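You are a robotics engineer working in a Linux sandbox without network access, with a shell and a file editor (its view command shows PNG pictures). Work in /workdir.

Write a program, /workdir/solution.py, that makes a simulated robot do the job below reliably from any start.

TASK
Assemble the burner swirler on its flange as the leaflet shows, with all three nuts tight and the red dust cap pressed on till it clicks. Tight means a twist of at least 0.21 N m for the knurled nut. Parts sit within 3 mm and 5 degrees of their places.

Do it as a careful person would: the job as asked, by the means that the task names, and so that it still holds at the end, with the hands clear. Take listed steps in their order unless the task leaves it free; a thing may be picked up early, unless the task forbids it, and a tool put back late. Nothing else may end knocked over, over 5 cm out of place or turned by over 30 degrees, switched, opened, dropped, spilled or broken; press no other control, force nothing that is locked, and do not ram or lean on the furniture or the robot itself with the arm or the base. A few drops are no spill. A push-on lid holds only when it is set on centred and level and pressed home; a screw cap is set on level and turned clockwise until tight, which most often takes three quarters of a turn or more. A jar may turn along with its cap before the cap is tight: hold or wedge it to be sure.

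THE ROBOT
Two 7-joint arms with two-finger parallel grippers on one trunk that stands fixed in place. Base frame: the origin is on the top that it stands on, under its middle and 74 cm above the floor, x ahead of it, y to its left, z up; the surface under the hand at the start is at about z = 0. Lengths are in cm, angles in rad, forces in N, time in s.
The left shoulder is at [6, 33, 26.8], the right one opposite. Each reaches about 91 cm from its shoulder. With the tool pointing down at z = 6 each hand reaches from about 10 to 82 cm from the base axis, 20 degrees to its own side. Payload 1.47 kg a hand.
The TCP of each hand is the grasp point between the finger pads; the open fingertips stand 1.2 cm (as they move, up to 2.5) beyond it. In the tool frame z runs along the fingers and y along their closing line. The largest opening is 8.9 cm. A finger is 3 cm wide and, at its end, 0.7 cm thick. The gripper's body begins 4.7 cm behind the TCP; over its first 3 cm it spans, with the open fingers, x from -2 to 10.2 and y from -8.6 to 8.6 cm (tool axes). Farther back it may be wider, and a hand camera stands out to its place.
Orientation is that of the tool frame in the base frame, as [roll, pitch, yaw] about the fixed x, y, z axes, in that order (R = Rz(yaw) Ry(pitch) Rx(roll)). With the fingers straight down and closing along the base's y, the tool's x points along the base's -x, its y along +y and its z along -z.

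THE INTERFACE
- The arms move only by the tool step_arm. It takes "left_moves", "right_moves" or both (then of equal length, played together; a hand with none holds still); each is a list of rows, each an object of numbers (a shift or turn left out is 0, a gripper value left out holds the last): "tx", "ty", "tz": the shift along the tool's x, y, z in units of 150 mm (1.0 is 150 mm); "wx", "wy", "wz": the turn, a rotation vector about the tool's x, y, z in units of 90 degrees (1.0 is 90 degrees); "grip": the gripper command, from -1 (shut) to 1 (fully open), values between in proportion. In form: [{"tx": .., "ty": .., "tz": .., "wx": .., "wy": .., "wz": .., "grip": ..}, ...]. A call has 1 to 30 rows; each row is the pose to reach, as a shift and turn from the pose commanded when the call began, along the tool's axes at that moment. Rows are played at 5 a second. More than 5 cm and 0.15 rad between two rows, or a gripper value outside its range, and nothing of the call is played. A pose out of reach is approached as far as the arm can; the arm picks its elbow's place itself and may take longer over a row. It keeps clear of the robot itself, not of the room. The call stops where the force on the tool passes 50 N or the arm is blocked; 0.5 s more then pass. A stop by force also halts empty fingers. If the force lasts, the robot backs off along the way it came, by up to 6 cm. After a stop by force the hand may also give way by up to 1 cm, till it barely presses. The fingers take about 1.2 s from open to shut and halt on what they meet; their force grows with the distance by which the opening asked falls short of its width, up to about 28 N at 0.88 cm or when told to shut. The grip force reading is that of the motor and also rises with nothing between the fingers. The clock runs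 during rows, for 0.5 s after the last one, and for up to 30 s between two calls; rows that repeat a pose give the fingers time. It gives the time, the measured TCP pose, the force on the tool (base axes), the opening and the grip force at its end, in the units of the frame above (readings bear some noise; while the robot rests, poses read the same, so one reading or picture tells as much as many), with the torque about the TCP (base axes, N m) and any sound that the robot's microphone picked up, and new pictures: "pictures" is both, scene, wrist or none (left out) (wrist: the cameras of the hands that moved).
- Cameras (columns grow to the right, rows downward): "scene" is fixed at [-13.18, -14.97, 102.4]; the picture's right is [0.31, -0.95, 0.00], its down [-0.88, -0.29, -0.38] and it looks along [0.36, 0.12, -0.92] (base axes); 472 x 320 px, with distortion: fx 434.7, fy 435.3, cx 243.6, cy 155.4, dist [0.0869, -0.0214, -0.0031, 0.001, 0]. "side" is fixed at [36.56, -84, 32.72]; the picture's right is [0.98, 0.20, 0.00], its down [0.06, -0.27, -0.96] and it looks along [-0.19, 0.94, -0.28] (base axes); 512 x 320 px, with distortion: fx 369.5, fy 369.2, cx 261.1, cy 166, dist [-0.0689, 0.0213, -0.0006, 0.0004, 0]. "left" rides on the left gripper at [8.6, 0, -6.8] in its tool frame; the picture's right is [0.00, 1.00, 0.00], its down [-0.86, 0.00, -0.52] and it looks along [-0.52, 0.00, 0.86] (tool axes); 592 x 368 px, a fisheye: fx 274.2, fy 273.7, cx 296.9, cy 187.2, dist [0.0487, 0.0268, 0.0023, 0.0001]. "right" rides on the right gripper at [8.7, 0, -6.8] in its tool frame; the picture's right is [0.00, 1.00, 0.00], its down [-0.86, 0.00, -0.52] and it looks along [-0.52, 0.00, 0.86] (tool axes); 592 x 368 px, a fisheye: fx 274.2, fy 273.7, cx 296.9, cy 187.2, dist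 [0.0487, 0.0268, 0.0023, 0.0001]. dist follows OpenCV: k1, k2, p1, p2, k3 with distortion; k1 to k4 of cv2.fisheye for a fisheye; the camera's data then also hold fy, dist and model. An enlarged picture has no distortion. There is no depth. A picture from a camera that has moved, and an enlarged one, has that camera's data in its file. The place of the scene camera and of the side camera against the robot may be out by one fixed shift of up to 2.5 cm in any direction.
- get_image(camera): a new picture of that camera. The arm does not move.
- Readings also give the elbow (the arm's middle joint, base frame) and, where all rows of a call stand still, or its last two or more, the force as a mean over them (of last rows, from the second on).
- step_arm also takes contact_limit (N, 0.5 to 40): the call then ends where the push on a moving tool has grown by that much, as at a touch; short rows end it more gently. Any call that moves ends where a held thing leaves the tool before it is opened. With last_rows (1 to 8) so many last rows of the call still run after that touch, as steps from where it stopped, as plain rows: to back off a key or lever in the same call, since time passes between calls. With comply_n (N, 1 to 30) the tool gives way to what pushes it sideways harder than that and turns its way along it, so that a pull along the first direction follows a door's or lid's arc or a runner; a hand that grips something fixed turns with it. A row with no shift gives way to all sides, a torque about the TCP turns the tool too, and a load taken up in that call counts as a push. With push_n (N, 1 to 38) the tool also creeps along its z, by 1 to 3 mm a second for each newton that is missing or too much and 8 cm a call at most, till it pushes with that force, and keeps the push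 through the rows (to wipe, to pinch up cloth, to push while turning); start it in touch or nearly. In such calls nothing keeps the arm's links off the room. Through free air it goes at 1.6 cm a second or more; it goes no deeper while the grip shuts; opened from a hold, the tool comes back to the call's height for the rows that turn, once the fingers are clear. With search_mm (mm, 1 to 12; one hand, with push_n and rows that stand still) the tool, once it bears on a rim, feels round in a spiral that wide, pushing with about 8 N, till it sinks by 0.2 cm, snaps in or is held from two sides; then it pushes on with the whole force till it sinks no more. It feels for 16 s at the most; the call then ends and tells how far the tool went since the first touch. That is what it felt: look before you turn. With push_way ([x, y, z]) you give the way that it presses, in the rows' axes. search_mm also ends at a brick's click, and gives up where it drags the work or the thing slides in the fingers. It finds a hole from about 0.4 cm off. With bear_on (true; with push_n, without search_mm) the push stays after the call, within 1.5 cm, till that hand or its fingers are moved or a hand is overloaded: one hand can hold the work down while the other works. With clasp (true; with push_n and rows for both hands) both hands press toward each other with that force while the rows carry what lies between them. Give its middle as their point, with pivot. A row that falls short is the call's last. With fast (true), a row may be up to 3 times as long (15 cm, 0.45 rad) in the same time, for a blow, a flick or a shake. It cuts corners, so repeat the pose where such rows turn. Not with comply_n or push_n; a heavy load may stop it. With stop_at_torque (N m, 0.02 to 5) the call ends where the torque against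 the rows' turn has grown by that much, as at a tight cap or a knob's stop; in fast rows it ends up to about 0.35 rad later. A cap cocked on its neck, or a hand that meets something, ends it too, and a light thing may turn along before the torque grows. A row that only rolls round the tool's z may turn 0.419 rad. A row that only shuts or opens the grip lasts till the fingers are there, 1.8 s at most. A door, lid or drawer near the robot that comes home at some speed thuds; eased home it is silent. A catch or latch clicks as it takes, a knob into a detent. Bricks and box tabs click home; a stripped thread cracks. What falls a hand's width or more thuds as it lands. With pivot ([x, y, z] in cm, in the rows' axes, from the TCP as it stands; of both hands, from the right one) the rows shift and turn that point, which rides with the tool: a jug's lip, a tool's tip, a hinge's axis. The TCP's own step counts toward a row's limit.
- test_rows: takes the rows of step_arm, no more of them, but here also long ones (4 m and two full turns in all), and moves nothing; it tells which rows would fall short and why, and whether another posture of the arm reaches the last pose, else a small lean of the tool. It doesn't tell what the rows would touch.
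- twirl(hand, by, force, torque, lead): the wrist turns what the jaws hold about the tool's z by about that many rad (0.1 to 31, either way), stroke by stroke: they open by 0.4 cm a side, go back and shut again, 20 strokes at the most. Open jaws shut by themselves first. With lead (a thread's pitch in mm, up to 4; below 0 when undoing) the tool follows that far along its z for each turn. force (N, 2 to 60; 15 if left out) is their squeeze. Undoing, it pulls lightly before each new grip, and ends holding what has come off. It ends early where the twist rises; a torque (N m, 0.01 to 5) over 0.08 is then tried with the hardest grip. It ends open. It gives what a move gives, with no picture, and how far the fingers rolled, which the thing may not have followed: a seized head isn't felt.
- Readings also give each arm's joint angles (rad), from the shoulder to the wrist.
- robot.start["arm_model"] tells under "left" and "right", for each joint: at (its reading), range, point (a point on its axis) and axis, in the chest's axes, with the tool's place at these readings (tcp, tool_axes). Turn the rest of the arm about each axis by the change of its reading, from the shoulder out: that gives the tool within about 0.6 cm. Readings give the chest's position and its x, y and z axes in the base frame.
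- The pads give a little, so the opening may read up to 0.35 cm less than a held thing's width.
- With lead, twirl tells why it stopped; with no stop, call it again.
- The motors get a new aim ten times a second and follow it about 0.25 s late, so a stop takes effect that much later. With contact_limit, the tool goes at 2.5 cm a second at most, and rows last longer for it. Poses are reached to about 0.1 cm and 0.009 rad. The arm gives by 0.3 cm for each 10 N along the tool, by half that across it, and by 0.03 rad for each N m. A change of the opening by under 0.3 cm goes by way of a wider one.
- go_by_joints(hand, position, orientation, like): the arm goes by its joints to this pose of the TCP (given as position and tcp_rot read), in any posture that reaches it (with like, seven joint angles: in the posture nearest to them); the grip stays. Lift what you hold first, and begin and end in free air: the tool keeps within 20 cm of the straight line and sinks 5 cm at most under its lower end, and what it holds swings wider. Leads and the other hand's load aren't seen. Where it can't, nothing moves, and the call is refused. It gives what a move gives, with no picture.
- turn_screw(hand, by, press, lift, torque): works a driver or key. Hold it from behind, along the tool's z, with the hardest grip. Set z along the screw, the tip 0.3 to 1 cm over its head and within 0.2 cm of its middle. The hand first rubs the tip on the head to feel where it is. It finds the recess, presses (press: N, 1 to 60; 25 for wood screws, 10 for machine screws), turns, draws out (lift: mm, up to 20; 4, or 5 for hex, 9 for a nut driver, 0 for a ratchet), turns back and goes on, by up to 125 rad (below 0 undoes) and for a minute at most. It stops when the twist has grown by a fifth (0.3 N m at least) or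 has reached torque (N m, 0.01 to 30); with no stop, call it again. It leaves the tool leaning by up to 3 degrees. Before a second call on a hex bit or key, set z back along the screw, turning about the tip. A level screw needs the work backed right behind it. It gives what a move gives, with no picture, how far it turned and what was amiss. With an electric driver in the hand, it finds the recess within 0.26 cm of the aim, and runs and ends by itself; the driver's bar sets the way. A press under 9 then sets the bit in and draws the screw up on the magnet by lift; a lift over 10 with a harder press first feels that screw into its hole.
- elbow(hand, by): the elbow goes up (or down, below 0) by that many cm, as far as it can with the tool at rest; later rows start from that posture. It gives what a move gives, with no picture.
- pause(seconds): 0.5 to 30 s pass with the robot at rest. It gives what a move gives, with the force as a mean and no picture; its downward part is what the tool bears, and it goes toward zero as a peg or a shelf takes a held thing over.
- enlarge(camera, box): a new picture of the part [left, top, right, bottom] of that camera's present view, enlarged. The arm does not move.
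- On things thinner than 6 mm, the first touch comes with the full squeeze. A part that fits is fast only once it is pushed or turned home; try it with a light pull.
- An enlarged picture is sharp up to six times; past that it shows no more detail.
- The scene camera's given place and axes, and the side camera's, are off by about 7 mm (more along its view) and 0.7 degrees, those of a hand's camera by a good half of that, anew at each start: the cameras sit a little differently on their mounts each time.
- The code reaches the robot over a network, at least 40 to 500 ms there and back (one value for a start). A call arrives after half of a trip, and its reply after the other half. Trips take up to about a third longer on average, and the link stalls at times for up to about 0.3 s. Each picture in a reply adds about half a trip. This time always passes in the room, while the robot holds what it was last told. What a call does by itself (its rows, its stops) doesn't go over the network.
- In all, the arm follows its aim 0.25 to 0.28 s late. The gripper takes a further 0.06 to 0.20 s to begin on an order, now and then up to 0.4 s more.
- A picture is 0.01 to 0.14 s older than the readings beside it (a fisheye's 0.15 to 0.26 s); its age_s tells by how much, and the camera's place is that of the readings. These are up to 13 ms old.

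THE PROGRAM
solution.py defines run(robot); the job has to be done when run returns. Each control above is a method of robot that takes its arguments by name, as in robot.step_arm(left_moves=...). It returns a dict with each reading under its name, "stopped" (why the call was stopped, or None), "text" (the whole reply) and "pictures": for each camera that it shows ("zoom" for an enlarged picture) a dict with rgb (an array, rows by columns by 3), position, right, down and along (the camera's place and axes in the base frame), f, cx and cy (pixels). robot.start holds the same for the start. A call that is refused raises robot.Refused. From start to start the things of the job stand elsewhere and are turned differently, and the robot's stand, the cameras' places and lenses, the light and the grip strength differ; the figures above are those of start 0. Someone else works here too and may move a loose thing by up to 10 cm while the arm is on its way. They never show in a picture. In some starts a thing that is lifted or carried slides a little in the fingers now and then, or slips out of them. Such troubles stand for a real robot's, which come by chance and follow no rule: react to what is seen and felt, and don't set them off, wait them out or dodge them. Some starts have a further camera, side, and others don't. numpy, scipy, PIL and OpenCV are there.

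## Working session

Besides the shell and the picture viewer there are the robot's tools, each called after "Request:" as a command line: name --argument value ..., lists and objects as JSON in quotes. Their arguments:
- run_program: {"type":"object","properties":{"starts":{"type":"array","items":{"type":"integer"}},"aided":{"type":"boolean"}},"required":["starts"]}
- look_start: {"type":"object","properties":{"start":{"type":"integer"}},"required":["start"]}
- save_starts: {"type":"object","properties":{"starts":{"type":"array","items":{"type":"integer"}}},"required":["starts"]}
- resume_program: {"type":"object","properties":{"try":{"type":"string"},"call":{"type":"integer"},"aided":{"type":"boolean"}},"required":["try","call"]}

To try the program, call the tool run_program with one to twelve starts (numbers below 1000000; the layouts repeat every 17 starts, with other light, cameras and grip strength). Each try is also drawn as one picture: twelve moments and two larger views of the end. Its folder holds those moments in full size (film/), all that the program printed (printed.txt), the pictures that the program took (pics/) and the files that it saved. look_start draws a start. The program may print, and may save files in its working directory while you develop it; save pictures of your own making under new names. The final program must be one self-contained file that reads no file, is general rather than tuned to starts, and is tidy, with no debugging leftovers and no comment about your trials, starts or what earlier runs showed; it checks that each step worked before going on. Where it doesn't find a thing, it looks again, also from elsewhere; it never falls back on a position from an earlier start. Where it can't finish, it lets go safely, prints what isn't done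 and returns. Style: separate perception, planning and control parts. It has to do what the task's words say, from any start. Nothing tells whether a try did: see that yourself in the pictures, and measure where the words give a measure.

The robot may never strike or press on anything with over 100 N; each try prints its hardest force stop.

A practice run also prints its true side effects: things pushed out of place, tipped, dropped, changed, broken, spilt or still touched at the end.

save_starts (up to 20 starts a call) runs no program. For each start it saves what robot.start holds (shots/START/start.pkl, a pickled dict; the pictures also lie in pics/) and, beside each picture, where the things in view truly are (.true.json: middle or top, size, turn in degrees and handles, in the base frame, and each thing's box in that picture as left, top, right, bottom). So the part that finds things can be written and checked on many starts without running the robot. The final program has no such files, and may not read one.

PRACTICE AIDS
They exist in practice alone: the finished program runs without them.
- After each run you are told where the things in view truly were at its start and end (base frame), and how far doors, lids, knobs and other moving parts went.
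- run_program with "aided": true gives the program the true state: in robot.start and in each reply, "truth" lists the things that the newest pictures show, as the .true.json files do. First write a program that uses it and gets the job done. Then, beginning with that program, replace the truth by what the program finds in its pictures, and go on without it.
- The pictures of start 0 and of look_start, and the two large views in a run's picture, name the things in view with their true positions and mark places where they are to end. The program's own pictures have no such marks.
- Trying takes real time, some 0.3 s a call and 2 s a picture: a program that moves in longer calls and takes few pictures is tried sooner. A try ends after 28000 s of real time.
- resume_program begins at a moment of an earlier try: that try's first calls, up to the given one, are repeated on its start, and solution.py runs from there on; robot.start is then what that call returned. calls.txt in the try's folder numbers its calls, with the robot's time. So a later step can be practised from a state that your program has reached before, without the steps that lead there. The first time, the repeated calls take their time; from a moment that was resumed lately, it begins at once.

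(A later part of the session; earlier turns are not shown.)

```bash
cd /workdir; echo '#### 77'; grep "EXAMINED\|FAILED\|HEARD\|SEARCH\|FOUND\|== \|NOT HOME\|shut\|come_down by" runs/034_start77/trace.txt | cut -c1-150 | sed -n '12,100p' | grep -v "vane NONE"; cat dev/show.py; python3 dev/show.py 34 73:74 73:75 73:76 73:77 73:78 73:79
```

```text
#### 77
 330.8   shut 0.48 26.4
 350.7 == vane: left at [37.68 46.57  1.2 ] lean 0 pitch 0 heading 174 cost 1.1 call 209
 363.9   come_down by -3.01 limit 5 -> ok [37.69 46.58  5.65] F [ 0.9  0.3 -1.2]
 365.1   shut 0.48 26.3
 384.2 == vane: left at [32.16 45.36  1.2 ] lean 0 pitch 0 heading 173 cost 1.4 call 232
 395.1   come_down by -3.02 limit 5 -> ok [32.14 45.34  5.62] F [-0.2  0.   0.7]
 396.3   shut 0.48 26.0
 398.5 FAILED-RAISED the vane is gone from the fingers or its place ['__init__', 'check_loads', 'play', 'move']
 399.5   SEARCH vane [32.29 45.34 10.22] call 244
 436.5   EXAMINED vane #[62, 63, 64, 65] near [33.9 43.4  2. ] q=0.95 at [32.03 43.94  2.23] lean 90 truth [32.  43.9  2.3] 90
 436.5   FOUND vane [32.03 43.94  2.23]
 436.5 == regrasp vane: left at [32.27 45.93  2.23] lean 90 pitch -27 heading 83 w 3.2 cost 1.6 call 269
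 479.8   come_down by -2.26 limit 5 -> ok [32.16 45.62  4.1 ] F [0.5 0.1 0.1]
 481.0   shut 3.96 28.1
 484.3 FAILED-RAISED the vane is gone from the fingers or its place ['__init__', 'take', 'fetch', 'fit_one']
 485.7   SEARCH vane [32.02 43.99  2.23] call 281
 522.9   EXAMINED vane #[72, 73, 74, 75] near [33.9 43.4  2. ] q=0.96 at [32.04 43.92  2.24] lean 89 truth [32.  43.9  2.3] 90
 522.9   FOUND vane [32.04 43.92  2.24]
 522.9 == regrasp vane: left at [32.28 45.9   2.24] lean 90 pitch -28 heading 83 w 3.2 cost 1.7 call 306
 569.2   come_down by -2.24 limit 5 -> ok [32.22 45.65  4.13] F [-0.3  0.6  0.7]
 570.4   shut 3.96 28.2
 573.8 FAILED-RAISED the vane is gone from the fingers or its place ['__init__', 'take', 'fetch', 'fit_one']
 575.2   SEARCH vane [32.06 43.97  2.24] call 321
 614.3   EXAMINED vane #[82, 83, 84, 85] near [33.9 43.4  2. ] q=0.94 at [32.06 43.94  2.22] lean 90 truth [32.  43.9  2.3] 90
 614.3   FOUND vane [32.06 43.94  2.22]
 614.3 == regrasp vane: left at [32.29 45.92  2.22] lean 90 pitch -27 heading 83 w 3.2 cost 2.0 call 347
 659.7   come_down by -2.26 limit 5 -> ok [32.23 45.65  4.  ] F [ 0.8  0.2 -0.8]
 661.5   shut 3.97 27.3
 664.8 FAILED-RAISED the vane is gone from the fingers or its place ['__init__', 'take', 'fetch', 'fit_one']
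 666.2   SEARCH vane [32.05 43.98  2.22] call 361
 703.6   EXAMINED vane #[92, 93, 94, 95] near [33.9 43.4  2. ] q=0.98 at [32.03 43.97  2.19] lean 90 truth [32.  44.   2.3] 90
 703.6   FOUND vane [32.03 43.97  2.19]
 703.6 == regrasp vane: right at [31.79 41.99  2.19] lean 90 pitch -28 heading -97 w 3.2 cost 2.4 call 386
 753.1 FAILED-RAISED the vane is not where it was ['__init__', 'sight', 'come_down', 'take']
 755.1   SEARCH vane [31.93 44.02  2.19] call 397
 799.7   EXAMINED vane #[102, 103, 104, 105] near [33.9 43.4  2. ] q=0.96 at [32.05 43.95  2.23] lean 90 truth [32.  44.   2.3] 90
 799.7   FOUND vane [32.05 43.95  2.23]
 799.7 == regrasp vane: left at [32.29 45.94  2.23] lean 90 pitch -28 heading 83 w 3.2 cost 2.0 call 424
 848.6   come_down by -2.26 limit 5 -> ok [32.26 45.8   4.04] F [-0.3 -0.1  0.2]
 850.3   shut 3.95 28.2
 853.6 FAILED-RAISED the vane is gone from the fingers or its place ['__init__', 'take', 'fetch', 'fit_one']
 855.0   SEARCH vane [32.03 44.02  2.23] call 441
 894.8   EXAMINED vane #[112, 113, 114, 115] near [33.9 43.4  2. ] q=0.95 at [32.05 43.97  2.22] lean 90 truth [32.  44.   2.3] 90
 894.8   FOUND vane [32.05 43.97  2.22]
 894.8 == regrasp vane: left at [32.28 45.96  2.22] lean 90 pitch -28 heading 83 w 3.2 cost 2.0 call 468
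 938.6   come_down by -2.27 limit 5 -> ok [32.22 45.85  4.09] F [ 0.9 -0.4  0. ]
 940.3   shut 3.98 27.5
 943.6 FAILED-RAISED the vane is gone from the fingers or its place ['__init__', 'take', 'fetch', 'fit_one']
 945.0   SEARCH vane [32.03 44.01  2.22] call 482
 983.0   EXAMINED vane #[122, 123, 124, 125] near [33.9 43.4  2. ] q=0.95 at [32.05 43.99  2.2 ] lean 90 truth [32.  44.   2.3] 90
 983.0   FOUND vane [32.05 43.99  2.2 ]
 983.0 == regrasp vane: left at [31.81 42.01  2.2 ] lean 90 pitch -27 heading 83 w 3.2 cost 2.1 call 507
1028.1   come_down by -2.23 limit 5 -> ok [32.25 45.63  4.16] F [-0.1  0.1 -1.5]
1029.3   shut 3.97 28.4
1032.6 FAILED-RAISED the vane is gone from the fingers or its place ['__init__', 'take', 'fetch', 'fit_one']
1034.0   SEARCH vane [32.04 43.96  2.2 ] call 522
1073.4   EXAMINED vane #[132, 133, 134, 135] near [33.9 43.4  2. ] q=0.95 at [32.06 43.98  2.24] lean 90 truth [32.  44.   2.3] 90
1073.4   FOUND vane [32.06 43.98  2.24]
1073.4 == regrasp vane: left at [32.29 45.97  2.24] lean 90 pitch -27 heading 83 w 3.2 cost 2.2 call 548
1113.6   come_down by -2.44 limit 5 -> ok [32.16 44.74  4.1 ] F [ 0.   0.3 -0.1]
1114.8   shut 3.97 27.6
1118.2 FAILED-RAISED the vane is gone from the fingers or its place ['__init__', 'take', 'fetch', 'fit_one']
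1119.6   SEARCH vane [31.89 43.02  2.24] call 562
1157.0   EXAMINED vane #[142, 143, 144, 145] near [31.8 41.3  6. ] q=0.97 at [32.11 44.    2.21] lean 90 truth [32.1 44.   2.3] 90
1157.0   FOUND vane [32.11 44.    2.21]
1157.0 == regrasp vane: right at [31.89 42.01  2.21] lean 90 pitch -35 heading -96 w 3.2 cost 2.8 call 587
1196.2 FAILED-RAISED the vane is not where it was ['__init__', 'sight', 'come_down', 'take']
1197.7   SEARCH vane [32.11 44.    2.21] call 594
1242.4   EXAMINED vane #[151, 152, 153, 154] near [33.9 43.4  2. ] q=0.94 at [32.08 43.97  2.22] lean 89 truth [32.1 44.   2.3] 90
1242.4   FOUND vane [32.08 43.97  2.22]
1242.4 == regrasp vane: left at [32.31 45.96  2.22] lean 90 pitch -28 heading 83 w 3.2 cost 2.3 call 621
1286.2   come_down by -2.15 limit 5 -> ok [32.29 45.58  4.18] F [-0.5 -0.2 -0.1]
1287.4   shut 3.98 27.7
1290.7 FAILED-RAISED the vane is gone from the fingers or its place ['__init__', 'take', 'fetch', 'fit_one']
1292.1   SEARCH vane [32.06 43.97  2.22] call 634
1332.0   EXAMINED vane #[161, 162, 163, 164] near [33.9 43.4  2. ] q=0.93 at [32.11 43.98  2.22] lean 88 truth [32.1 44.   2.3] 90
1332.0   FOUND vane [32.11 43.98  2.22]
1332.0 == regrasp vane: left at [31.84 42.    2.22] lean 90 pitch -28 heading 82 w 3.2 cost 2.8 call 660
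exec(open('/workdir/dev/lib.py').read())
# show.py RUN  START:INDEX ... : sheet of views with their fits
run=int(sys.argv[1]); ims=[]; D={}
for a in sys.argv[2:]:
    s,i=map(int,a.split(':')); d=D.setdefault(s,None) or trace(run,s); D[s]=d; v=view_of(d,i); im=np.ascontiguousarray(v.rgb.astype(np.uint8))
    for by,T0,T,q in v.e['fits']:
        if by=='anyhow': sh=KINDS[T0].shape
        elif by=='sight_load' and v.load: sh=v.load.kind.shape
        else:
            c=[t for t in v.things if np.allclose(t.T,T0)]
            if not c: continue
            sh=c[0].shape()
        im=draw(v,apply(T,Outline(v,sh,T).points),im,(255,0,255) if by=='sight_load' else (0,255,0),im.shape[1]/400)
    im=cv2.resize(im,(300,300) if im.shape[0]==im.shape[1] else (482,300),interpolation=cv2.INTER_AREA); cv2.putText(im,a,(2,14),0,.5,(255,255,0),1); ims.append(im)
rows=[]; cur=[]
for im in ims:
    if sum(i.shape[1] for i in cur)+im.shape[1]>1500: rows.append(np.hstack(cur)); cur=[]
    cur.append(im)
rows.append(np.hstack(cur)); sheet(rows,1)
```

View /workdir/tmp/a.png

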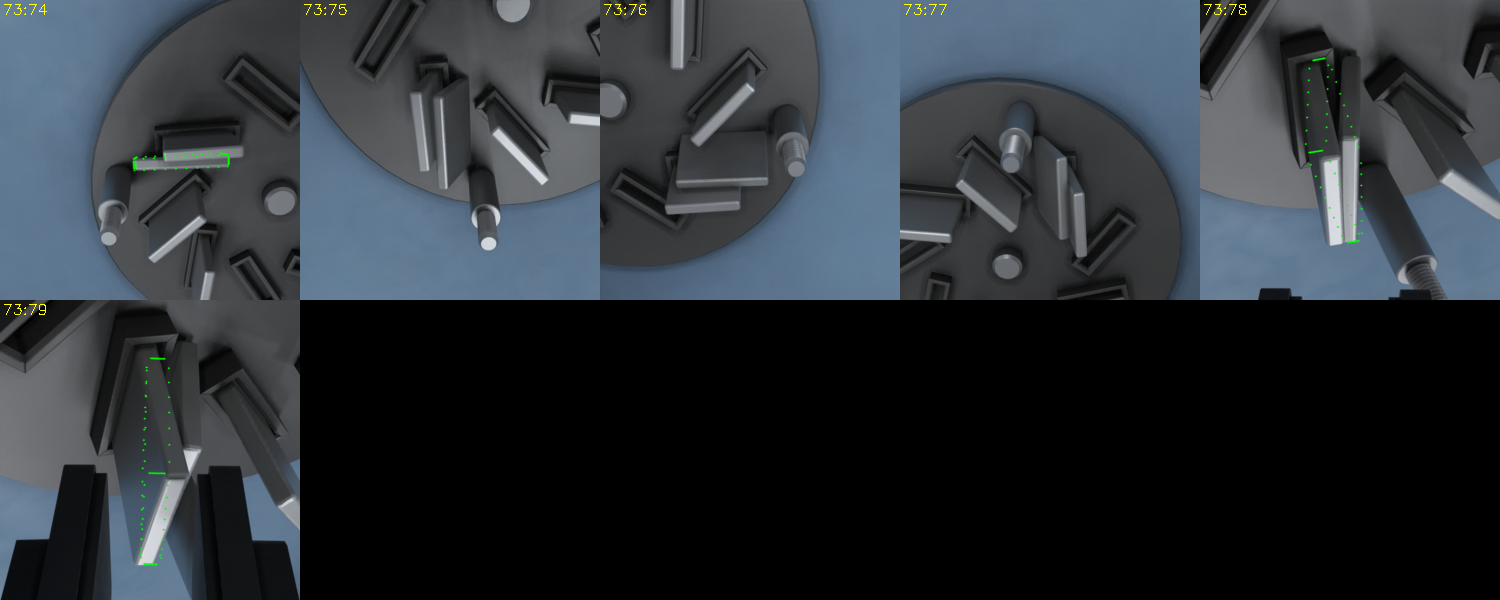

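```bash
cd /workdir; cat src/35_grasps.py src/37_regrasps.py; python3 dev/show.py 34 77:62 77:63 77:64 77:65 77:66 77:67
```

```text
# ======================================================================
# Planning: which hand holds a part, and how
# ======================================================================

TILTS = np.radians([0, 12, 20, 28, 36])
RELEASE = 0.8           # how much wider than a part the fingers open to let it go
PINCH = 2.3             # the opening that takes in the top of a vane that leans in its slot
OVER_FLANGE = 11.5      # the height of a part's foot when it is brought over the flange


@dataclass
class Visit:
    """How a hand comes down to a spot: the tool's pose on the part, turned; and the posture rise cm back along way."""
    hand: "Hand"
    spot: Spot
    turn: np.ndarray
    grasp: np.ndarray
    rise: float
    way: np.ndarray
    q: np.ndarray
    cost: float

    def tool(self, height=0.0):
        return moved(self.spot.pose() @ self.turn @ self.grasp, height * self.way)


def turns_of(kind):
    """The turns about its axis after which a part is as it was."""
    return [standing(0, 0, 0, yaw) for yaw in np.arange(0, 2 * PI - 0.01, kind.period or PI / 8)]


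def grasp_of(kind, tilt=0.0):
    """The tool's pose in a part's frame. A tilted finger holds a low part near its lower corner."""
    R, slope = pointing_down(0, tilt), abs(np.sin(tilt)) + 1e-9
    offset = np.clip(1.55 - (kind.tips - 0.2) / slope, 0, 1.0)
    tip = max(kind.tips, 0.2 + (1.55 - offset) * slope) * UP + np.sign(tilt) * offset * R[:, 0]
    return pose(tip - fingertips(kind.width) * R[:, 2], R)


def way_up(closing):
    """The steepest direction in which fingers that close along a line slide off a part."""
    return unit(UP - closing[2] * closing)


def ways_off(T):
    """The directions in which open fingers at T may leave a loose part: as steeply as can be, or back along the tool."""
    steepest = way_up(T[:3, 1])
    return [way for way in [steepest] + [-T[:3, 2]] * int(steepest @ -T[:3, 2] < 0.98) if way[2] > 0.65]


def plan_visit(hand, planner, spot, turns, grasp, rise, roll=0.0, loose=False):
    """The cheapest way to come down to a spot with the grasp, turned by one of turns; None if there is none.

    loose: the part lies free, so that the hand need not come straight down."""
    options = []
    for turn in turns:
        T = spot.pose() @ turn @ grasp
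        for order, way in enumerate(ways_off(T) if loose else [UP]):
            reach = T[2, 2] < -0.25 and planner.reach([moved(T, rise * share * way) for share in (1, 0.5, 0.2, 0)], hand.joints(), roll)
            if reach:
                own, other = (apart(T, pose(each.arm.shoulder)) for each in (hand, hand.other()))
                cost = reach.cost + 0.5 * order + 0.01 * own + 0.3 * np.clip(30 - other, 0, 7)
                options.append(Visit(hand, spot, turn, grasp, rise, way, reach.q, cost))
    return cheapest(options)


def plan_pick(hand, kind, spots, grasp):
    return cheapest(plan_visit(hand, hand.planner(kind.width + kind.play, touched=hand.rig.room.at(spot)), spot,
                               turns_of(kind), grasp, kind.height - kind.tips + 5, loose=spot.thing.kind is kind)
                    for spot in spots)


def plan_put(hand, load, spots):
    """load: the part, with its pose in the tool's frame."""
    opening = load.kind.width_along(load.T[1, :3]) + load.kind.play / 2
    return cheapest(plan_visit(hand, hand.planner(opening, load, [spot.thing]), spot, turns_of(load.kind),
                               inverse(load.T), OVER_FLANGE - spot.pose()[2, 3]) for spot in spots)


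def plan_transfer(hands, kind, sources, seats):
    """The visit to one of sources from which a part is most safely brought to one of seats. Tilting costs extra."""
    best, lowest = None, np.inf
    sides = np.arange(4) * PI / 6 if kind is COVER else [0.0]
    for tilt in sorted({*TILTS, *-TILTS}, key=abs):
        for hand in hands:
            extra = 14 * abs(tilt) + 0.5 * hand.resting
            for side in sides:
                grasp = standing(0, 0, 0, side) @ grasp_of(kind, tilt)
                pick = extra < lowest and plan_pick(hand, kind, sources, grasp)
                put = pick and extra + pick.cost < lowest and plan_put(hand, Thing(kind, inverse(grasp)), seats)
                if put and extra + pick.cost + put.cost < lowest:
                    best, lowest = pick, extra + pick.cost + put.cost
    return best


def plan_strokes(hands, spot):
    """The visit to a nut in the middle of a stroke, and how far the hand can roll from there either way."""
    grasp = grasp_of(NUT)
    for roll in (1.64, 1.2, 0.8, 0.4):
        visits = []
        for hand in hands:
            planner = hand.planner(NUT.width + RELEASE, touched=[spot.thing])
            sweeps = [(turn, np.array([spot.pose() @ turn @ standing(0, 0, 0, yaw) @ grasp for yaw in span(roll, roll / 12)]))
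                      for turn in turns_of(NUT)]
            turns = [turn for turn, sweep in sweeps if planner.hand_clearance(sweep[:, :3, :3], sweep[:, :3, 3]).min() > 1.2]
            visit = plan_visit(hand, planner, spot, turns, grasp, 6.15, roll)
            if visit and visit.cost < (5 if roll > 0.5 else np.inf):
                visits.append(visit)
        if visits:
            return min(visits, key=lambda visit: visit.cost + 0.5 * abs(visit.q[6]) + 0.5 * visit.hand.resting), roll
    raise NoWay("no hand can turn a nut on that stud")


def plan_pinch(hands, spot):
    """The visit that brings the fingertips round a vane's top near its inner end, clear of its neighbours and the studs."""
    inner = Spot(spot.thing, spot.place @ standing(-0.8, 0))
    grasp = pose((0, 0, VANE.height - 0.65 + fingertips(PINCH)), pointing_down(0))
    return cheapest(plan_visit(hand, hand.planner(PINCH, touched=[spot.thing]), inner, turns_of(VANE), grasp, 6.5) for hand in hands)


def plan_press(hands, spot):
    """The visit that brings the shut fingertips down on the middle of the cap."""
    grasp = pose((0, 0, CAP.height + fingertips(0)), pointing_down(0))
    visits = [plan_visit(hand, hand.planner(0.0, touched=[spot.thing]), spot, turns_of(CAP), grasp, 5.0) for hand in hands]
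    if not any(visits):
        raise NoWay("no hand can press on the cap")
    return min(filter(None, visits), key=lambda visit: visit.cost + 0.5 * visit.hand.resting)


# ======================================================================
# Planning: taking a part up as it lies and setting it down, so that it can be taken properly
# ======================================================================

PITCHES = np.radians(np.arange(-35, 71, 7.5))   # the tilts of the tool that keep the hand off the table
DEAD_END = 20.0     # the cost of laying a part where the same hand cannot stand it up


def closing_lines(kind, T):
    """The directions in a part's frame along which the fingers can close on it."""
    if kind is VANE:
        return [*np.eye(3), *-np.eye(3)]
    return [*polar(1, np.arctan2(T[2, 1], T[2, 0]) + np.arange(16) * PI / 8)] + [UP, -UP] * (kind is not COVER)


def grasps_on(kind, T, line, pitch):
    """Poses of the tool, in its frame, that close along a line on a part at T; and how far within the pads they hold it."""
    width, closing = kind.width_along(line), T[:3, :3] @ line
    way = way_up(closing)
    level = np.cross(way, closing)
    R = np.stack([level, closing, -way], 1) @ about(1, pitch)
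    tips = apply(T, kind.height / 2 * UP) + np.array([a * level + h * way for a in span(2.7, 0.3) for h in span(2.4, 0.3)])
    lowest = 0.08 + 1.5 * abs(R[2, 0]) + (width + kind.play + 1.4) / 2 * abs(closing[2])
    tips = np.unique((tips + np.maximum(lowest - tips[:, 2:], 0) / way[2] * way).round(3), axis=0)
    x, _, z = np.moveaxis((apply(T, kind.core()) - tips[:, None]) @ R, -1, 0)
    bites = np.min([1.5 - np.abs(x), -z, z + 3.5], 0).max(1)
    firm = bites > (0.22 if kind is VANE else 0.4)
    return np.array([inverse(T) @ pose(tip - fingertips(width) * R[:, 2], R) for tip in tips[firm]]), bites[firm]


def rests(kind, line):
    """The poses in which a part can be let go on the table with a closing line level, each with its angle off upright."""
    first = UP if abs(line[2]) < 0.7 else np.array([1.0, 0, 0])
    rights_itself = kind in (CONE, NUT, CAP)
    found = []
    for angle in np.radians([0] if kind is COVER else [0, 90, 180, 270] + [15, -15] * rights_itself):
        R = about(1, angle) @ np.array([np.cross(first, line), -line, first])
        off = min(lean_of(R), PI - lean_of(R)) if kind.reversible else lean_of(R)
        found.append((off, pose((*-R[:2, 2] * kind.height / 2, -(kind.shape.points @ R[2]).min()), R)))
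    return sorted(found, key=lambda rest: rest[0])


def pitch_of(T):
    return np.arctan2(T[..., 2, 0], -T[..., 2, 2])


def strain(pitch):
    """The cost of working with the tool tilted."""
    return 2.5 * (pitch - 0.2) ** 2


def shortfall(tools, opening):
    """How far the table keeps the hand from coming down to each of a stack of tool poses."""
    balls, pitch = hand_balls(opening), pitch_of(tools)
    heights = tools[..., 2, 3:] + tools[..., 2, :3] @ balls[:, :3].T - balls[:, 3] - 0.3 * (balls[:, 3] > 1)
    return np.where((pitch > PITCHES[0] - 0.1) & (pitch < PITCHES[-1] + 0.1), np.maximum(0.08 - heights.min(-1), 0), 9)


def free_places(hand, kind):
    """Points of the table with room all round, at which a hand works with ease; the best first."""
    rig, room = hand.rig, hand.rig.room
    cells = apply(room.table, [(x, y, 0) for x in np.arange(9, room.size[0] - 8, 3.0) for y in np.arange(9, room.size[1] - 8, 3.0)])
    gaps = np.min([room.distance(cells) - 4]
                  + [thing.kind.footprint(apply(inverse(thing.T), cells)) - 2 * (thing.kind.height > 3.5) for thing in room.things]
                  + [foot.kind.footprint(cells - foot.T[:3, 3]) - 9 for foot in rig.feet], 0) - kind.size()
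    for place in room.awkward:
        gaps[np.linalg.norm((cells - place)[:, :2], axis=1) < 7] = 0
    cost = (np.abs(np.linalg.norm((cells - hand.arm.shoulder)[:, :2], axis=1) - 42) / 6 - np.minimum(gaps, 9)
            + np.maximum(15 - cells[:, 0], 0) / 2)
    return cells[gaps > 1.5][np.argsort(cost[gaps > 1.5])]


def plan_laying(hand, load, rest):
    """The visit that sets a part down on a free place in the pose rest; if it lies, then best where it can be stood up."""
    kind, grasp = load.kind, inverse(load.T)
    planner = hand.planner(kind.width_along(grasp[:3, 1]) + RELEASE, load)
    empty = Planner(hand.arm, hand.rig.room, hand.other().arm.core, 5.0)
    places = np.array([standing(x, y, 0, yaw) @ rest for x, y, _ in free_places(hand, kind)[:60] for yaw in np.arange(12) * PI / 6])
    if not len(places):
        return None
    tools = places @ grasp
    clearance = np.minimum(planner.hand_clearance(tools[:, :3, :3], tools[:, :3, 3]), planner.AMPLE)
    visits = []
    for T in places[np.argsort(-clearance, kind="stable")[:(clearance > 1).sum()][:240]]:
        visit = plan_visit(hand, planner, Spot(Thing(kind, T)), [pose()], grasp, kind.size() + 6)
        if visit and abs(T[2, 2]) < 0.5:
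            stand_up = pose(T[:3, 3] * [1, 1, 0] + 3.5 * UP, pointing_down(np.arctan2(T[1, 2], T[0, 2]), PITCHES[1]))
            after = empty.reach([stand_up], hand.joints())
            visit.cost += after.cost if after and after.clearance > 2 else DEAD_END
        if visit:
            visits.append(visit)
        if sum(visit.cost < DEAD_END for visit in visits) > 11:
            break
    return cheapest(visits)


def plan_set_down(hand, load):
    """The visit that sets a held part down on the table as near to upright as its hold allows."""
    kind, grasp = load.kind, inverse(load.T)
    line = grasp[:3, 1]
    line = np.eye(3)[np.abs(line).argmax()] * np.sign(line) if kind is VANE or abs(line[2]) > 0.7 else unit(line * [1, 1, 0])
    for off, rest in rests(kind, line):
        gap = shortfall(rest @ grasp, kind.width_along(line) + RELEASE)
        if gap < 0.3 + 0.4 * (off > 1) and (visit := plan_laying(hand, load, raised(rest, gap))):
            return visit
    raise NoWay(f"the {hand.name} hand finds no place to set the {kind.name} down")


def holds_for_regrasp(hand, kind, spot):
    """For each way to close on a part and to set it down after: (cost, grasp, rest, how far the part stands up between the fingers)."""
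    T = spot.pose()
    for line in closing_lines(kind, T):
        way, width = way_up(T[:3, :3] @ line), kind.width_along(line)
        planner = hand.planner(width + kind.play, touched=hand.rig.room.at(spot))
        for pitch in PITCHES if way[2] > 0.65 else ():
            grasps, bites = grasps_on(kind, T, line, pitch)
            if not len(grasps):
                continue
            tools = T @ grasps
            clearance = np.max([np.min([planner.hand_clearance(tools[:, :3, :3], tools[:, :3, 3] + h * off) for h in (0, 1, 2.5)], 0)
                                for off in ways_off(tools[0])], 0)
            costs = 1.5 / bites + np.maximum(planner.AMPLE - clearance, 0) ** 2 + strain(pitch)
            for off, rest in rests(kind, line):
                gaps = shortfall(rest @ grasps, width + RELEASE)
                usable = np.flatnonzero((clearance > 0.3) & (gaps < 0.01 + 0.45 * (off > 1)))
                if len(usable):
                    best = usable[(costs + 8 * gaps)[usable].argmin()]
                    corners = apply(tools[best], [(x, 0, fingertips(width)) for x in (-1.5, 1.5)])
                    yield (16 * off + costs[best] + 8 * gaps[best] + strain(pitch_of(rest @ grasps[best])), grasps[best],
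                           raised(rest, gaps[best]), (apply(T, kind.shape.points) @ way).max() - (corners @ way).min())


def plan_regrasp(hands, kind, spot):
    """The visit that takes a part up so that it can be set down nearest to upright; None if there is none."""
    holds = sorted(((*hold, hand) for hand in hands for hold in holds_for_regrasp(hand, kind, spot)), key=lambda hold: hold[0])
    best, lowest, layings = None, np.inf, {}
    for cost, grasp, rest, depth, hand in holds:
        if cost + 1 > lowest:
            break
        planner = hand.planner(kind.width_along(grasp[:3, 1]) + kind.play, touched=hand.rig.room.at(spot))
        pick = plan_visit(hand, planner, spot, [pose()], grasp, depth + 5, loose=True)
        if pick and cost + pick.cost < lowest:
            alike = (hand, round(lean_of(rest) / 0.2), round(pitch_of(rest @ grasp) / 0.13))
            if alike not in layings:
                layings[alike] = plan_laying(hand, Thing(kind, inverse(grasp)), rest)
            if layings[alike] and cost + pick.cost + layings[alike].cost < lowest:
                best, lowest = pick, cost + pick.cost + layings[alike].cost
    return best
```

View /workdir/tmp/a.png

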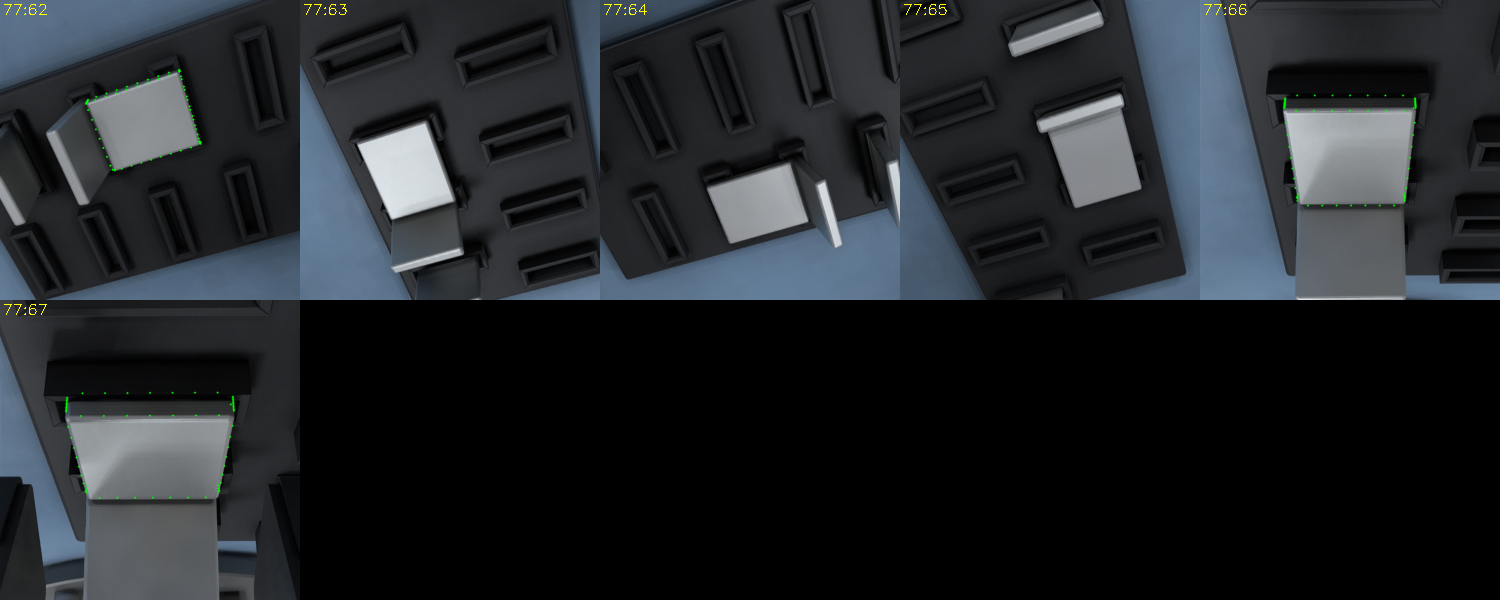

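```bash
cd /workdir; cat src/30_planning.py; sed -n 215,423p src/10_models.py
```

```text
# ======================================================================
# Planning: what is in the way, which posture reaches a pose, and by which route
# ======================================================================

@dataclass
class Reach:
    """A posture for the first of some poses, the room left round the arm in all of them, and its cost."""
    T: np.ndarray
    q: np.ndarray
    clearance: float
    cost: float


def ball_gaps(middles, radii, others):
    """For each posture, the least gap between its balls (n, m, 3) and other balls, fixed or per posture."""
    squares = ((middles ** 2).sum(-1)[..., None] + (others[..., :3] ** 2).sum(-1)[..., None, :]
               - 2 * middles @ np.swapaxes(others[..., :3], -1, -2))
    return (np.sqrt(np.maximum(squares, 0)) - radii[:, None] - others[..., None, :, 3]).min((1, 2))


def body_balls(arm, q, opening, column=True):
    hand = hand_balls(opening)
    return np.vstack([np.c_[arm.balls(arm.frames(q))[0], arm.radii], arm.column if column else arm.column[:0],
                      np.c_[apply(arm.tool(q), hand[:, :3]), hand[:, 3]]])


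class Planner:
    """Plans for one arm while the other stands still."""

    ROLLS = np.arange(-2.9, 2.95, 0.145)
    AMPLE = 3.0     # more clearance than this is worth nothing
    CEILING = 66.0  # the hand stays well under the head of the camera pole

    def __init__(self, arm, room, other_balls, opening, load=None, touched=(), shunned=()):
        """load: points of what the hand holds, in the tool's frame; touched: things that the hand may be at;
        shunned: postures that have failed."""
        self.arm, self.room, self.shunned = arm, room, shunned
        self.fixed = np.vstack([pole_balls(), other_balls + [0, 0, 0, 1.5]])
        self.hand = hand_balls(opening)
        if load is not None:
            self.hand = np.vstack([self.hand, np.c_[load, np.zeros(len(load))]])
        self.solids = [(thing, thing.solid(), thing in touched) for thing in room.things]
        self.leeway = 0.6 * ((self.hand[:, 3] < 1) & bool(touched))   # fingers that feel their way may pass closer

    def hand_clearance(self, R, p):
        """The room left round the hand at tool poses R (n, 3, 3), p (n, 3)."""
        middles, radii = p[:, None] + self.hand[:, :3] @ R.transpose(0, 2, 1), self.hand[:, 3]
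        gaps = self.room.distance(middles) - radii + self.leeway
        for thing, solid, touched in self.solids:
            near = (np.linalg.norm(middles - thing.T[:3, 3], axis=-1) < thing.kind.radius + 14) & (radii >= 0.1 * touched)
            if near.any():
                gap = solid.distance(middles[near]) - radii[np.nonzero(near)[1]]
                gaps[near] = np.minimum(gaps[near], 15 * gap + 2 if touched else 2 * gap - 0.5)
        gaps = np.min([gaps.min(1), ball_gaps(middles, radii, np.vstack([self.fixed, self.arm.column])),
                       4 * ball_gaps(middles, radii, self.arm.guard) - 0.4, self.CEILING - p[:, 2]], 0)
        return np.where((middles[..., 2] - radii).min(1) < -0.1, -9.0, gaps)

    def arm_clearance(self, q):
        """The room left round the links, and between the hand and the upper arm, in postures (n, 7)."""
        arm, frames = self.arm, self.arm.frames(q)
        middles, (R, p) = arm.balls(frames), frames[7]
        bulky = self.hand[self.hand[:, 3] > 1]
        outer = np.concatenate([middles[:, arm.links > 4], p[:, None] + bulky[:, :3] @ R.transpose(0, 2, 1)], 1)
        outer_radii = np.r_[arm.radii[arm.links > 4], bulky[:, 3]]
        upper = np.concatenate([middles, np.broadcast_to(arm.radii[:, None], (len(p), len(arm.radii), 1))], -1)
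        return np.min([(np.minimum(self.room.distance(middles), self.room.headroom(middles)) - arm.radii).min(1),
                       ball_gaps(middles, arm.radii, self.fixed),
                       ball_gaps(outer, outer_radii, arm.guard),
                       ball_gaps(outer, outer_radii, upper[:, :6])], 0)

    def in_sight(self, point, eye):
        """Whether neither the room nor the robot's fixed parts stand between a point and an eye."""
        ray = point + (eye - point) * np.linspace(0.15, 1, 16)[:, None]
        return (self.room.distance(ray).min() > -0.5
                and ball_gaps(ray[None], np.zeros(len(ray)), np.vstack([self.fixed, self.arm.core]))[0] > 0.5)

    def clearance(self, q):
        return np.minimum(self.arm_clearance(q), self.hand_clearance(*self.arm.frames(q)[7]))

    def reach(self, poses, near, roll=0.0):
        """The best posture that passes through poses, and can roll the tool that far either way; None if there is none."""
        arm, stack = self.arm, np.array(poses)
        hand = self.hand_clearance(stack[:, :3, :3], stack[:, :3, 3]).min()
        if hand < 0:
            return None
        q = np.array([arm.postures(T, self.ROLLS) for T in poses])
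        q = q[:, np.isfinite(q).all((0, 2))]
        q = q[:, (np.abs(q - q[0]).max((0, 2)) < 1.2) & (np.abs(q[0, :, 4]) < 1.35) & (q[0, :, 5] > 0.1)
              & (np.abs(q[0, :, 2]) < 1.9) & (np.abs(q[0, :, 6]) < 2.9 - 1.15 * roll)]
        if not q.size:
            return None
        clearance = np.minimum(hand, self.arm_clearance(q.reshape(-1, 7)).reshape(q.shape[:2]).min(0))
        to_limit = np.minimum(q - arm.limits[:, 0], arm.limits[:, 1] - q).min((0, 2))
        cost = (np.maximum(self.AMPLE - clearance, 0) ** 2 + 0.8 * q[0, :, 4] ** 2 + 0.25 * np.abs(q[0, :, 2])
                + 0.15 * np.abs(q[0] - near).max(1) + 8 * np.maximum(0.25 - to_limit, 0)
                + 6 * np.maximum(0.9 - q[:, :, 3].min(0), 0) + 4 * np.abs(q - q[0]).max((0, 2)) ** 2)
        cost[clearance < 0] = np.inf
        for posture in self.shunned:
            cost[np.abs(q[0] - posture).max(1) < 0.4] = np.inf
        best = cost.argmin()
        return Reach(poses[0], q[0, best], clearance[best], cost[best]) if np.isfinite(cost[best]) else None

    def free(self, a, b, margin):
        """Whether the straight way between two postures keeps the margin, or what its ends have."""
        count = int(np.abs(b - a).max() / 0.035) + 4
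        clearance = self.clearance(a + (b - a) * np.linspace(0, 1, count)[:, None])
        share = np.linspace(0, 1, count)
        ease = margin * np.abs(b - a).max() / 0.25
        needed = np.minimum(margin, np.minimum(clearance[0] + ease * share, clearance[-1] + ease * (1 - share)) - 0.4)
        return (clearance >= needed).all()

    def pieces(self, a, b):
        """Postures that cut a move of the joints till the tool strays and sinks little; else the robot finds a way of its own."""
        share = np.linspace(0, 1, 21)[:, None]
        p = self.arm.frames(a + (b - a) * share)[7][1]
        if np.linalg.norm(p - p[0] - (p[-1] - p[0]) * share, axis=1).max() < 15 and p[:, 2].min() > p[[0, -1], 2].min() - 3:
            return [b]
        return self.pieces(a, (a + b) / 2) + self.pieces((a + b) / 2, b)

    def route(self, start, goal, trail=(), barred=()):
        """Postures that lead from start to goal by straight moves of the joints. trail: postures it has been in."""
        if (tuple(start), tuple(goal)) not in barred and self.free(start, goal, 2.0):
            return [goal]
        for margin, explore in ((2.0, False), (1.5, True), (0.7, True)):
            nodes = self.waypoints(start, goal, trail, margin)
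            if path := self.shortest(np.array([start, goal] + nodes), margin, barred):
                return path
            if explore and (nodes := self.explore(start, goal, margin)):
                if path := self.shortest(np.array([start, goal] + nodes), margin - 0.2, barred):
                    return path
        raise NoWay("no free way for the arm")

    def shortest(self, nodes, margin, barred):
        """The shortest free way from the first of some postures to the second, by way of the others; None if there is none."""
        cost = 0.6 + np.abs(nodes[:, None] - nodes).max(-1) + 0.02 * self.arm.frames(nodes)[7][1][:, 2]
        known = set()
        while True:
            length, before = dijkstra(np.where(np.isfinite(cost), cost, 0), indices=0, return_predecessors=True)
            if not np.isfinite(length[1]):
                return None
            path = [1]
            while path[0] != 0:
                path.insert(0, before[path[0]])
            for leg in zip(path, path[1:]):
                a, b = nodes[list(leg)]
                if leg not in known and ((tuple(a), tuple(b)) in barred or not self.free(a, b, margin)):
                    cost[leg] = np.inf
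                    break
                known.add(leg)
            else:
                return list(nodes[path[1:]])

    def explore(self, start, goal, margin):
        """Postures that join start and goal, from two random trees that grow toward each other; none if these do not meet."""
        low = np.maximum(np.minimum(start, goal) - 1.1, self.arm.limits[:, 0])
        high = np.minimum(np.maximum(start, goal) + 1.1, self.arm.limits[:, 1])
        trees = [[[start]], [[goal]]]   # each branch holds the whole way from its root
        for target in np.random.default_rng(0).uniform(low, high, (500, 7)):
            ends = []
            for tree in trees:
                branch = min(tree, key=lambda branch: np.linalg.norm((branch[-1] - target)[:6]))
                way = np.linspace(branch[-1], target, int(np.abs(target - branch[-1]).max() / 0.035) + 2)
                clearance = self.clearance(way)
                count = np.argmin(np.r_[clearance >= min(margin, clearance[0] - 1e-6), False])
                if count < min(4, len(way)):
                    break
                target = way[count - 1 if count == len(way) else count * 3 // 4]
                tree.append(branch + [target])
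                ends.append(tree[-1])
            if len(ends) == 2 and np.allclose(ends[0][-1], ends[1][-1]):
                return ends[0][1:] + ends[1][1:-1]
            trees.reverse()
        return []

    def waypoints(self, start, goal, trail, margin):
        """Postures over, and drawn back from, both ends of a move, and some in the open between them."""
        arm, nodes = self.arm, list(trail)
        for q in (start, goal, (start + goal) / 2):
            T = arm.tool(q)
            out = unit((T[:3, 3] - arm.shoulder) * [1, 1, 0])
            shifts = [h * UP for h in (4, 9, 16, 26)] + [-8 * T[:3, 2]]
            shifts += [h * UP + d * out for h in (6, 18) for d in (-12, 10)]
            for shift in shifts:
                options = arm.postures(moved(T, shift), q[6] + np.linspace(-0.6, 0.6, 9))
                if np.isfinite(options).any():
                    nodes.append(options[np.nanargmin(np.abs(options - q).sum(1))])
            nodes += [arm.upright(np.arctan2(out[1], out[0]), lean, bend, roll) for roll in (0.0, q[6])
                      for lean, bend in ((-1.05, 2.3), (-0.65, 2.2), (-0.2, 1.9))]
        nodes = np.array(nodes)
        nodes = nodes[((nodes > arm.limits[:, 0]) & (nodes < arm.limits[:, 1])).all(1)]
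        return list(nodes[self.clearance(nodes) >= margin])


def cheapest(options):
    return min((option for option in options if option), key=lambda option: option.cost, default=None)


def plan_rests(planner, near, needed):
    """Postures, best first, in which an arm waits, drawn in and clear of the balls that the other arm needs."""
    arm = planner.arm
    q = np.array([arm.upright(azimuth, lean, bend, roll) for azimuth in np.arange(-10, 11) * PI / 12
                  for lean, bend in ((-0.85, 2.3), (-0.55, 2.25), (-0.25, 2.0)) for roll in (0, -PI / 2, PI / 2)])
    gaps = [ball_gaps(balls[None, :, :3], balls[:, 3], needed)[0]
            for balls in (body_balls(arm, posture, 8.9, column=False) for posture in q)]
    cost = (2 * np.maximum(planner.AMPLE - planner.clearance(q), 0) ** 2 + 0.1 * np.maximum(14 - np.array(gaps), 0) ** 2
            + np.abs(q - near).max(1) + 0.5 * np.abs(q[:, 0]) + 0.2 * np.abs(q[:, 6]))
    return q[np.argsort(cost)[:(cost < cost.min() + 12).sum()]]


def rank_viewpoints(camera, arm, points, lacking, screens):
    """Tool poses, best first, with how much detail each would add at points of the table that lack it."""
    ranked = []
    for radius in (22, 36, 50):
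        for azimuth in np.arange(-5, 6) * PI / 7:
            for heading in azimuth + np.radians([-135, -45, 45, 135]):
                T = pose(arm.shoulder * [1, 1, 0] + polar(radius, azimuth, 32), pointing_down(heading))
                eye = T @ camera.mount
                shown = camera.lens.shows(apply(inverse(eye), points), border=12)
                detail = detail_at(points[shown], eye[:3, 3], camera.lens, screens + finger_shape(8.9).at(T))
                ranked.append((np.clip(detail - (ENOUGH_DETAIL - lacking[shown]), 0, lacking[shown]).sum(), T))
    return sorted(ranked, key=lambda entry: -entry[0])
class Thing:
    """Something in the room, and the parts (kind, place in its frame) that it carries."""
    kind: Kind
    T: np.ndarray
    carries: list = field(default_factory=list)

    def shape(self):
        """Vanes have play in the flange's slots, so their edges say little about where it is."""
        return sum(((kind.shape.solids() if (self.kind, kind) == (FLANGE, VANE) else kind.shape).at(place)
                    for kind, place in self.carries), self.kind.shape)

    def solid(self):
        return self.shape().at(self.T)

    def middle(self):
        return apply(self.T, self.kind.height / 2 * UP)


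@dataclass(eq=False)
class Spot:
    """Where a part stands or is to stand: a place in a thing's frame. A loose part is its own thing."""
    thing: Thing
    place: np.ndarray = field(default_factory=pose)

    def pose(self):
        return self.thing.T @ self.place


@dataclass
class Room:
    """The table, what stands in the way on it and round it, and the things of the job."""
    table: np.ndarray = None          # the pose of a corner of its top
    size: np.ndarray = None
    fixtures: Shape = field(default_factory=Shape)
    clutter: np.ndarray = None        # the distance to whatever else is on the table, on a 1 cm grid
    things: list = field(default_factory=list)
    awkward: list = field(default_factory=list)   # places from which the part at hand could not be taken properly

    CLUTTER_HEIGHT = 14.0
    THINGS_HEIGHT = 8.0

    def distance(self, points):
        """How far each point is from all that is not part of the job, less what that may be off by."""
        best = self.fixtures.distance(points)
        if self.clutter is not None:
            p = np.moveaxis(apply(inverse(self.table), points), -1, 0)
            gap = ndimage.map_coordinates(self.clutter, p[:2], order=1, mode="nearest")
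            best = np.minimum(best, np.hypot(gap, np.maximum(p[2] - self.CLUTTER_HEIGHT, 0)))
        return best - 0.8

    def headroom(self, points):
        """How far each point is from the table and from the space that the things of the job may take up on it."""
        over = points[..., 2] - self.THINGS_HEIGHT
        if not self.things:
            return over
        beside = np.min([np.linalg.norm(points[..., :2] - thing.T[:2, 3], axis=-1) - thing.kind.radius - 3
                         for thing in self.things], 0)
        return np.minimum(points[..., 2] - 1.5, np.where(beside > 0, np.hypot(beside, np.maximum(over, 0)), over))

    def mapped(self):
        return self.table is not None

    def of_kind(self, kind):
        return [thing for thing in self.things if thing.kind is kind]

    def at(self, spot):
        """The thing of a spot, and what that stands on."""
        return [thing for thing in self.things
                if thing is spot.thing or thing.kind.footprint(apply(inverse(thing.T), spot.pose()[:3, 3])) < 2.0]

    def supplies(self, kind):
        """The spots of the parts of a kind, in groups that go in turn: first those that lie on something else."""
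        loose = [Spot(thing) for thing in self.of_kind(kind)]
        racked = [Spot(rack, place) for rack in self.of_kind(RACK) for held, place in rack.carries if held is kind]
        on_top = [spot for spot in loose if len(self.at(spot)) > 1]
        return [spots for spots in (on_top, [spot for spot in loose if spot not in on_top], racked) if spots]

    def free_seats(self, kind):
        """The spots of the flange that still lack a part of a kind."""
        return [Spot(flange, place) for flange in self.of_kind(FLANGE) for place in STEPS[kind]
                if not any(held is kind and apart(at, place) < 0.1 for held, at in flange.carries)]

    def next_step(self):
        return next((kind for kind in STEPS if self.free_seats(kind)), None)

    def remove(self, spot):
        if spot.thing.kind in (RACK, FLANGE):
            spot.thing.carries = [entry for entry in spot.thing.carries if entry[1] is not spot.place]
        else:
            self.things.remove(spot.thing)


def fingertips(opening):
    """How far the fingertips stand beyond the TCP."""
    return np.sqrt(5.5 ** 2 - (0.49 * opening - 0.8145) ** 2) - 3.004


def finger_shape(opening):
    """The fingers as the hand's camera sees them, in the tool's frame."""
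    tip, side = fingertips(opening), opening / 2
    finger = (block(3.2, 0.7, tip - 4.1, tip + 0.05).at(standing(0, side + 0.42))
              + block(1.8, 0.8, tip - 4.1, tip - 0.7).at(standing(0, side + 1.1))
              + block(3.6, 3.1, -9, tip - 4.0).at(standing(0, side + 1.65)))
    return finger + finger.at(standing(0, 0, 0, PI)) + block(4.4, 10, -14, -4.7)


def hand_balls(opening):
    """Balls (x, y, z, radius) in the tool's frame that cover the hand and its camera."""
    tip, side = fingertips(opening), opening / 2
    finger = [(x, side + 0.35, tip - back, 0.42) for x in (-1.2, 0, 1.2) for back in (0.42, 2, 3.6)]
    finger += [(0, side + 0.7, tip - 1.5, 0.7), (0, side + 0.7, tip - 3, 0.7), (0, side + 1.2, tip - 5.7, 1.7),
               (0, 0.4 * opening + 3.2, -6, 2.0), (0, 0.2 * opening + 3.3, -8, 2.2), (0, 2.4, -7.2, 2.7),
               (-4.2, 1, -9, 2.1), (-4.2, 1, -11.5, 2.1), (0, 3.8, -16, 1.9)]
    return np.vstack([finger, np.array(finger) * [1, -1, 1, 1],
                      [(0, 0, -11, 4.6), (9.2, 0, -7.8, 2.4), (5.8, 0, -10, 1.5)]])


def pole_balls():
    """Balls that cover the camera pole between the arms."""
    mast = [(-0.29 * (z - 12), 0, z, 2.3) for z in np.arange(14, 84, 3.0)]
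    foot = [(*polar(2.5, a)[:2], z, 2.7) for a in np.arange(8) * PI / 4 for z in (2, 6)]
    return np.array(mast + foot + [(x, 0, 11, 3.2 if x < -5 else 2.6) for x in np.arange(-8.5, 8, 2.6)])


class Arm:
    """Kinematics of one arm, and the balls that cover its links."""

    UPPER = np.array([5.25, 0, 29.3])
    FORE = np.array([7.75, 0, -34.25])
    WRIST = np.array([7.6, 0, -24.68])
    FLIP = np.diag([1.0, -1.0, -1.0])
    # link, middle in the right arm's link frame (the left arm mirrors it), radius
    BALLS = [
        (2, (0, 0, 0), 5.6), (2, (0, 6.8, 0), 5.2), (2, (0, 7.0, 6), 4.6), (2, (0, 4.0, 11), 5.2),
        (2, (0, 0, 14.5), 5.0), (3, (0, 0, 20), 4.9), (3, (2.5, 0, 25), 5.2), (3, (5.25, 0, 29.3), 5.3),
        (3, (5.25, -4, 29.3), 5.0),
        (4, (0, -6.3, 0), 4.8), (4, (4.0, -6.0, -5), 4.6), (4, (7.75, -3.5, -10), 4.8), (4, (7.75, 0, -14), 4.6),
        (5, (0, 0, 16), 4.3), (5, (0, -3.5, 11.5), 4.0), (5, (0, -6.5, 6), 3.6), (5, (0, -5.5, 0), 4.4),
        (6, (0, 0, 0), 5.2), (6, (4, 0, 0), 4.8), (6, (7.6, 0, 0.5), 4.6), (6, (7.6, 0, -4), 4.4),
        (6, (7.6, 0, -8), 4.4), (6, (7.6, 0, -12), 4.4),
    ]

    def __init__(self, model, chest):
        self.shoulder = np.array(chest, float) + model["point"][0]
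        self.signs = np.array([np.sign(model["axis"][0][2]), 1] * 4)[:7]
        self.limits = np.array(model["range"]) + [0.1, -0.1]
        self.links = np.array([ball[0] for ball in self.BALLS])
        self.radii = np.array([ball[2] for ball in self.BALLS])
        column = [(0, 0, z, 5.2) for z in (5, 9, 13, 17, 21)] + [(-7.5, 0, 3, 2.8)]
        column += [(*polar(5.3, a)[:2], 0.3, 1.2) for a in np.arange(14) * PI / 7]
        self.column = np.array(column) + [*self.shoulder[:2], 0, 0]
        self.core = np.vstack([self.column, [*self.shoulder, 7.0], [*self.shoulder + 9 * UP, 6.0]])
        # The room round both columns that the robot keeps its hands out of.
        self.guard = np.array([(self.shoulder[0] + x, y * self.shoulder[1], z, 7.1)
                               for x in (-1.0, 1.5) for y in (-1, 1) for z in np.arange(5.4, 25, 2.7)])

    def frames(self, q):
        """The axes and the origin of links 2 to 7 for joint angles of shape (n, 7)."""
        q = np.atleast_2d(q) * self.signs
        R2 = about(2, q[:, 0]) @ about(1, q[:, 1])
        R3 = R2 @ about(2, q[:, 2])
        R4 = R3 @ about(1, q[:, 3] - PI)
        R5 = R4 @ about(2, -q[:, 4])
        R6 = R5 @ about(1, q[:, 5])
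        shoulder = np.tile(self.shoulder, (len(q), 1))
        elbow = shoulder + R3 @ self.UPPER
        wrist = elbow + R4 @ self.FORE
        tool = R6 @ about(2, -q[:, 6]) @ self.FLIP
        return {2: (R2, shoulder), 3: (R3, shoulder), 4: (R4, elbow), 5: (R5, wrist),
                6: (R6, wrist), 7: (tool, wrist + R6 @ self.WRIST)}

    def upright(self, azimuth, lean, bend, roll):
        """The posture with the arm in one vertical plane and the tool pointing down."""
        return np.array([azimuth * self.signs[0], lean, 0, bend, 0, PI - bend - lean, roll])

    def tool(self, q):
        R, p = self.frames(q)[7]
        return pose(p[0], R[0])

    def balls(self, frames):
        return np.stack([frames[link][1] + frames[link][0] @ (np.array(middle) * [1, self.signs[0], 1])
                         for link, middle, _ in self.BALLS], 1)

    def postures(self, T, rolls):
        """Two elbow-up postures that reach T for each angle of the last joint; nan where there is none."""
        rolls = np.asarray(rolls, float) * self.signs[6]
        R6 = T[:3, :3] @ self.FLIP @ about(2, rolls)
        reach = T[:3, 3] - R6 @ self.WRIST - self.shoulder
        a, b = np.linalg.norm(self.UPPER), np.linalg.norm(self.FORE)
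        with np.errstate(invalid="ignore", divide="ignore"):
            bend = np.arccos(((reach ** 2).sum(1) - a * a - b * b) / (2 * a * b))
            knee = bend + np.arctan2(*self.UPPER[::2]) - np.arctan2(*self.FORE[::2])
            flat = self.UPPER + about(1, knee) @ self.FORE
            slope = np.arctan2(flat[:, 0], flat[:, 2])[:, None]
            e1, hinge = unit(reach), R6[:, :, 1]
            along = (hinge * e1).sum(1, keepdims=True)
            across = hinge - along * e1
            c = -along / np.tan(knee[:, None] - slope) / np.linalg.norm(across, axis=1, keepdims=True)
            side = np.cross(e1, unit(across)) * np.sqrt(1 - c * c)
            e2 = c * unit(across) - side * np.sign(side[:, 2:])
            x3 = np.sin(slope) * e1 + np.cos(slope) * e2
            z3 = np.cos(slope) * e1 - np.sin(slope) * e2
            R3 = np.stack([x3, np.cross(z3, x3), z3], -1)
            M = (R3 @ about(1, knee)).transpose(0, 2, 1) @ R6
            outer = [knee + PI, np.arctan2(M[:, 0, 1], M[:, 1, 1]), np.arctan2(-M[:, 2, 0], M[:, 2, 2]), rolls]
            q = np.vstack([np.stack([np.arctan2(s * z3[:, 1], s * z3[:, 0]), s * np.arccos(z3[:, 2]),
                                     np.arctan2(s * R3[:, 2, 1], -s * R3[:, 2, 0])] + outer, 1)
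                           for s in (1, -1)]) * self.signs
            q[~((q > self.limits[:, 0]) & (q < self.limits[:, 1])).all(1)] = np.nan
```

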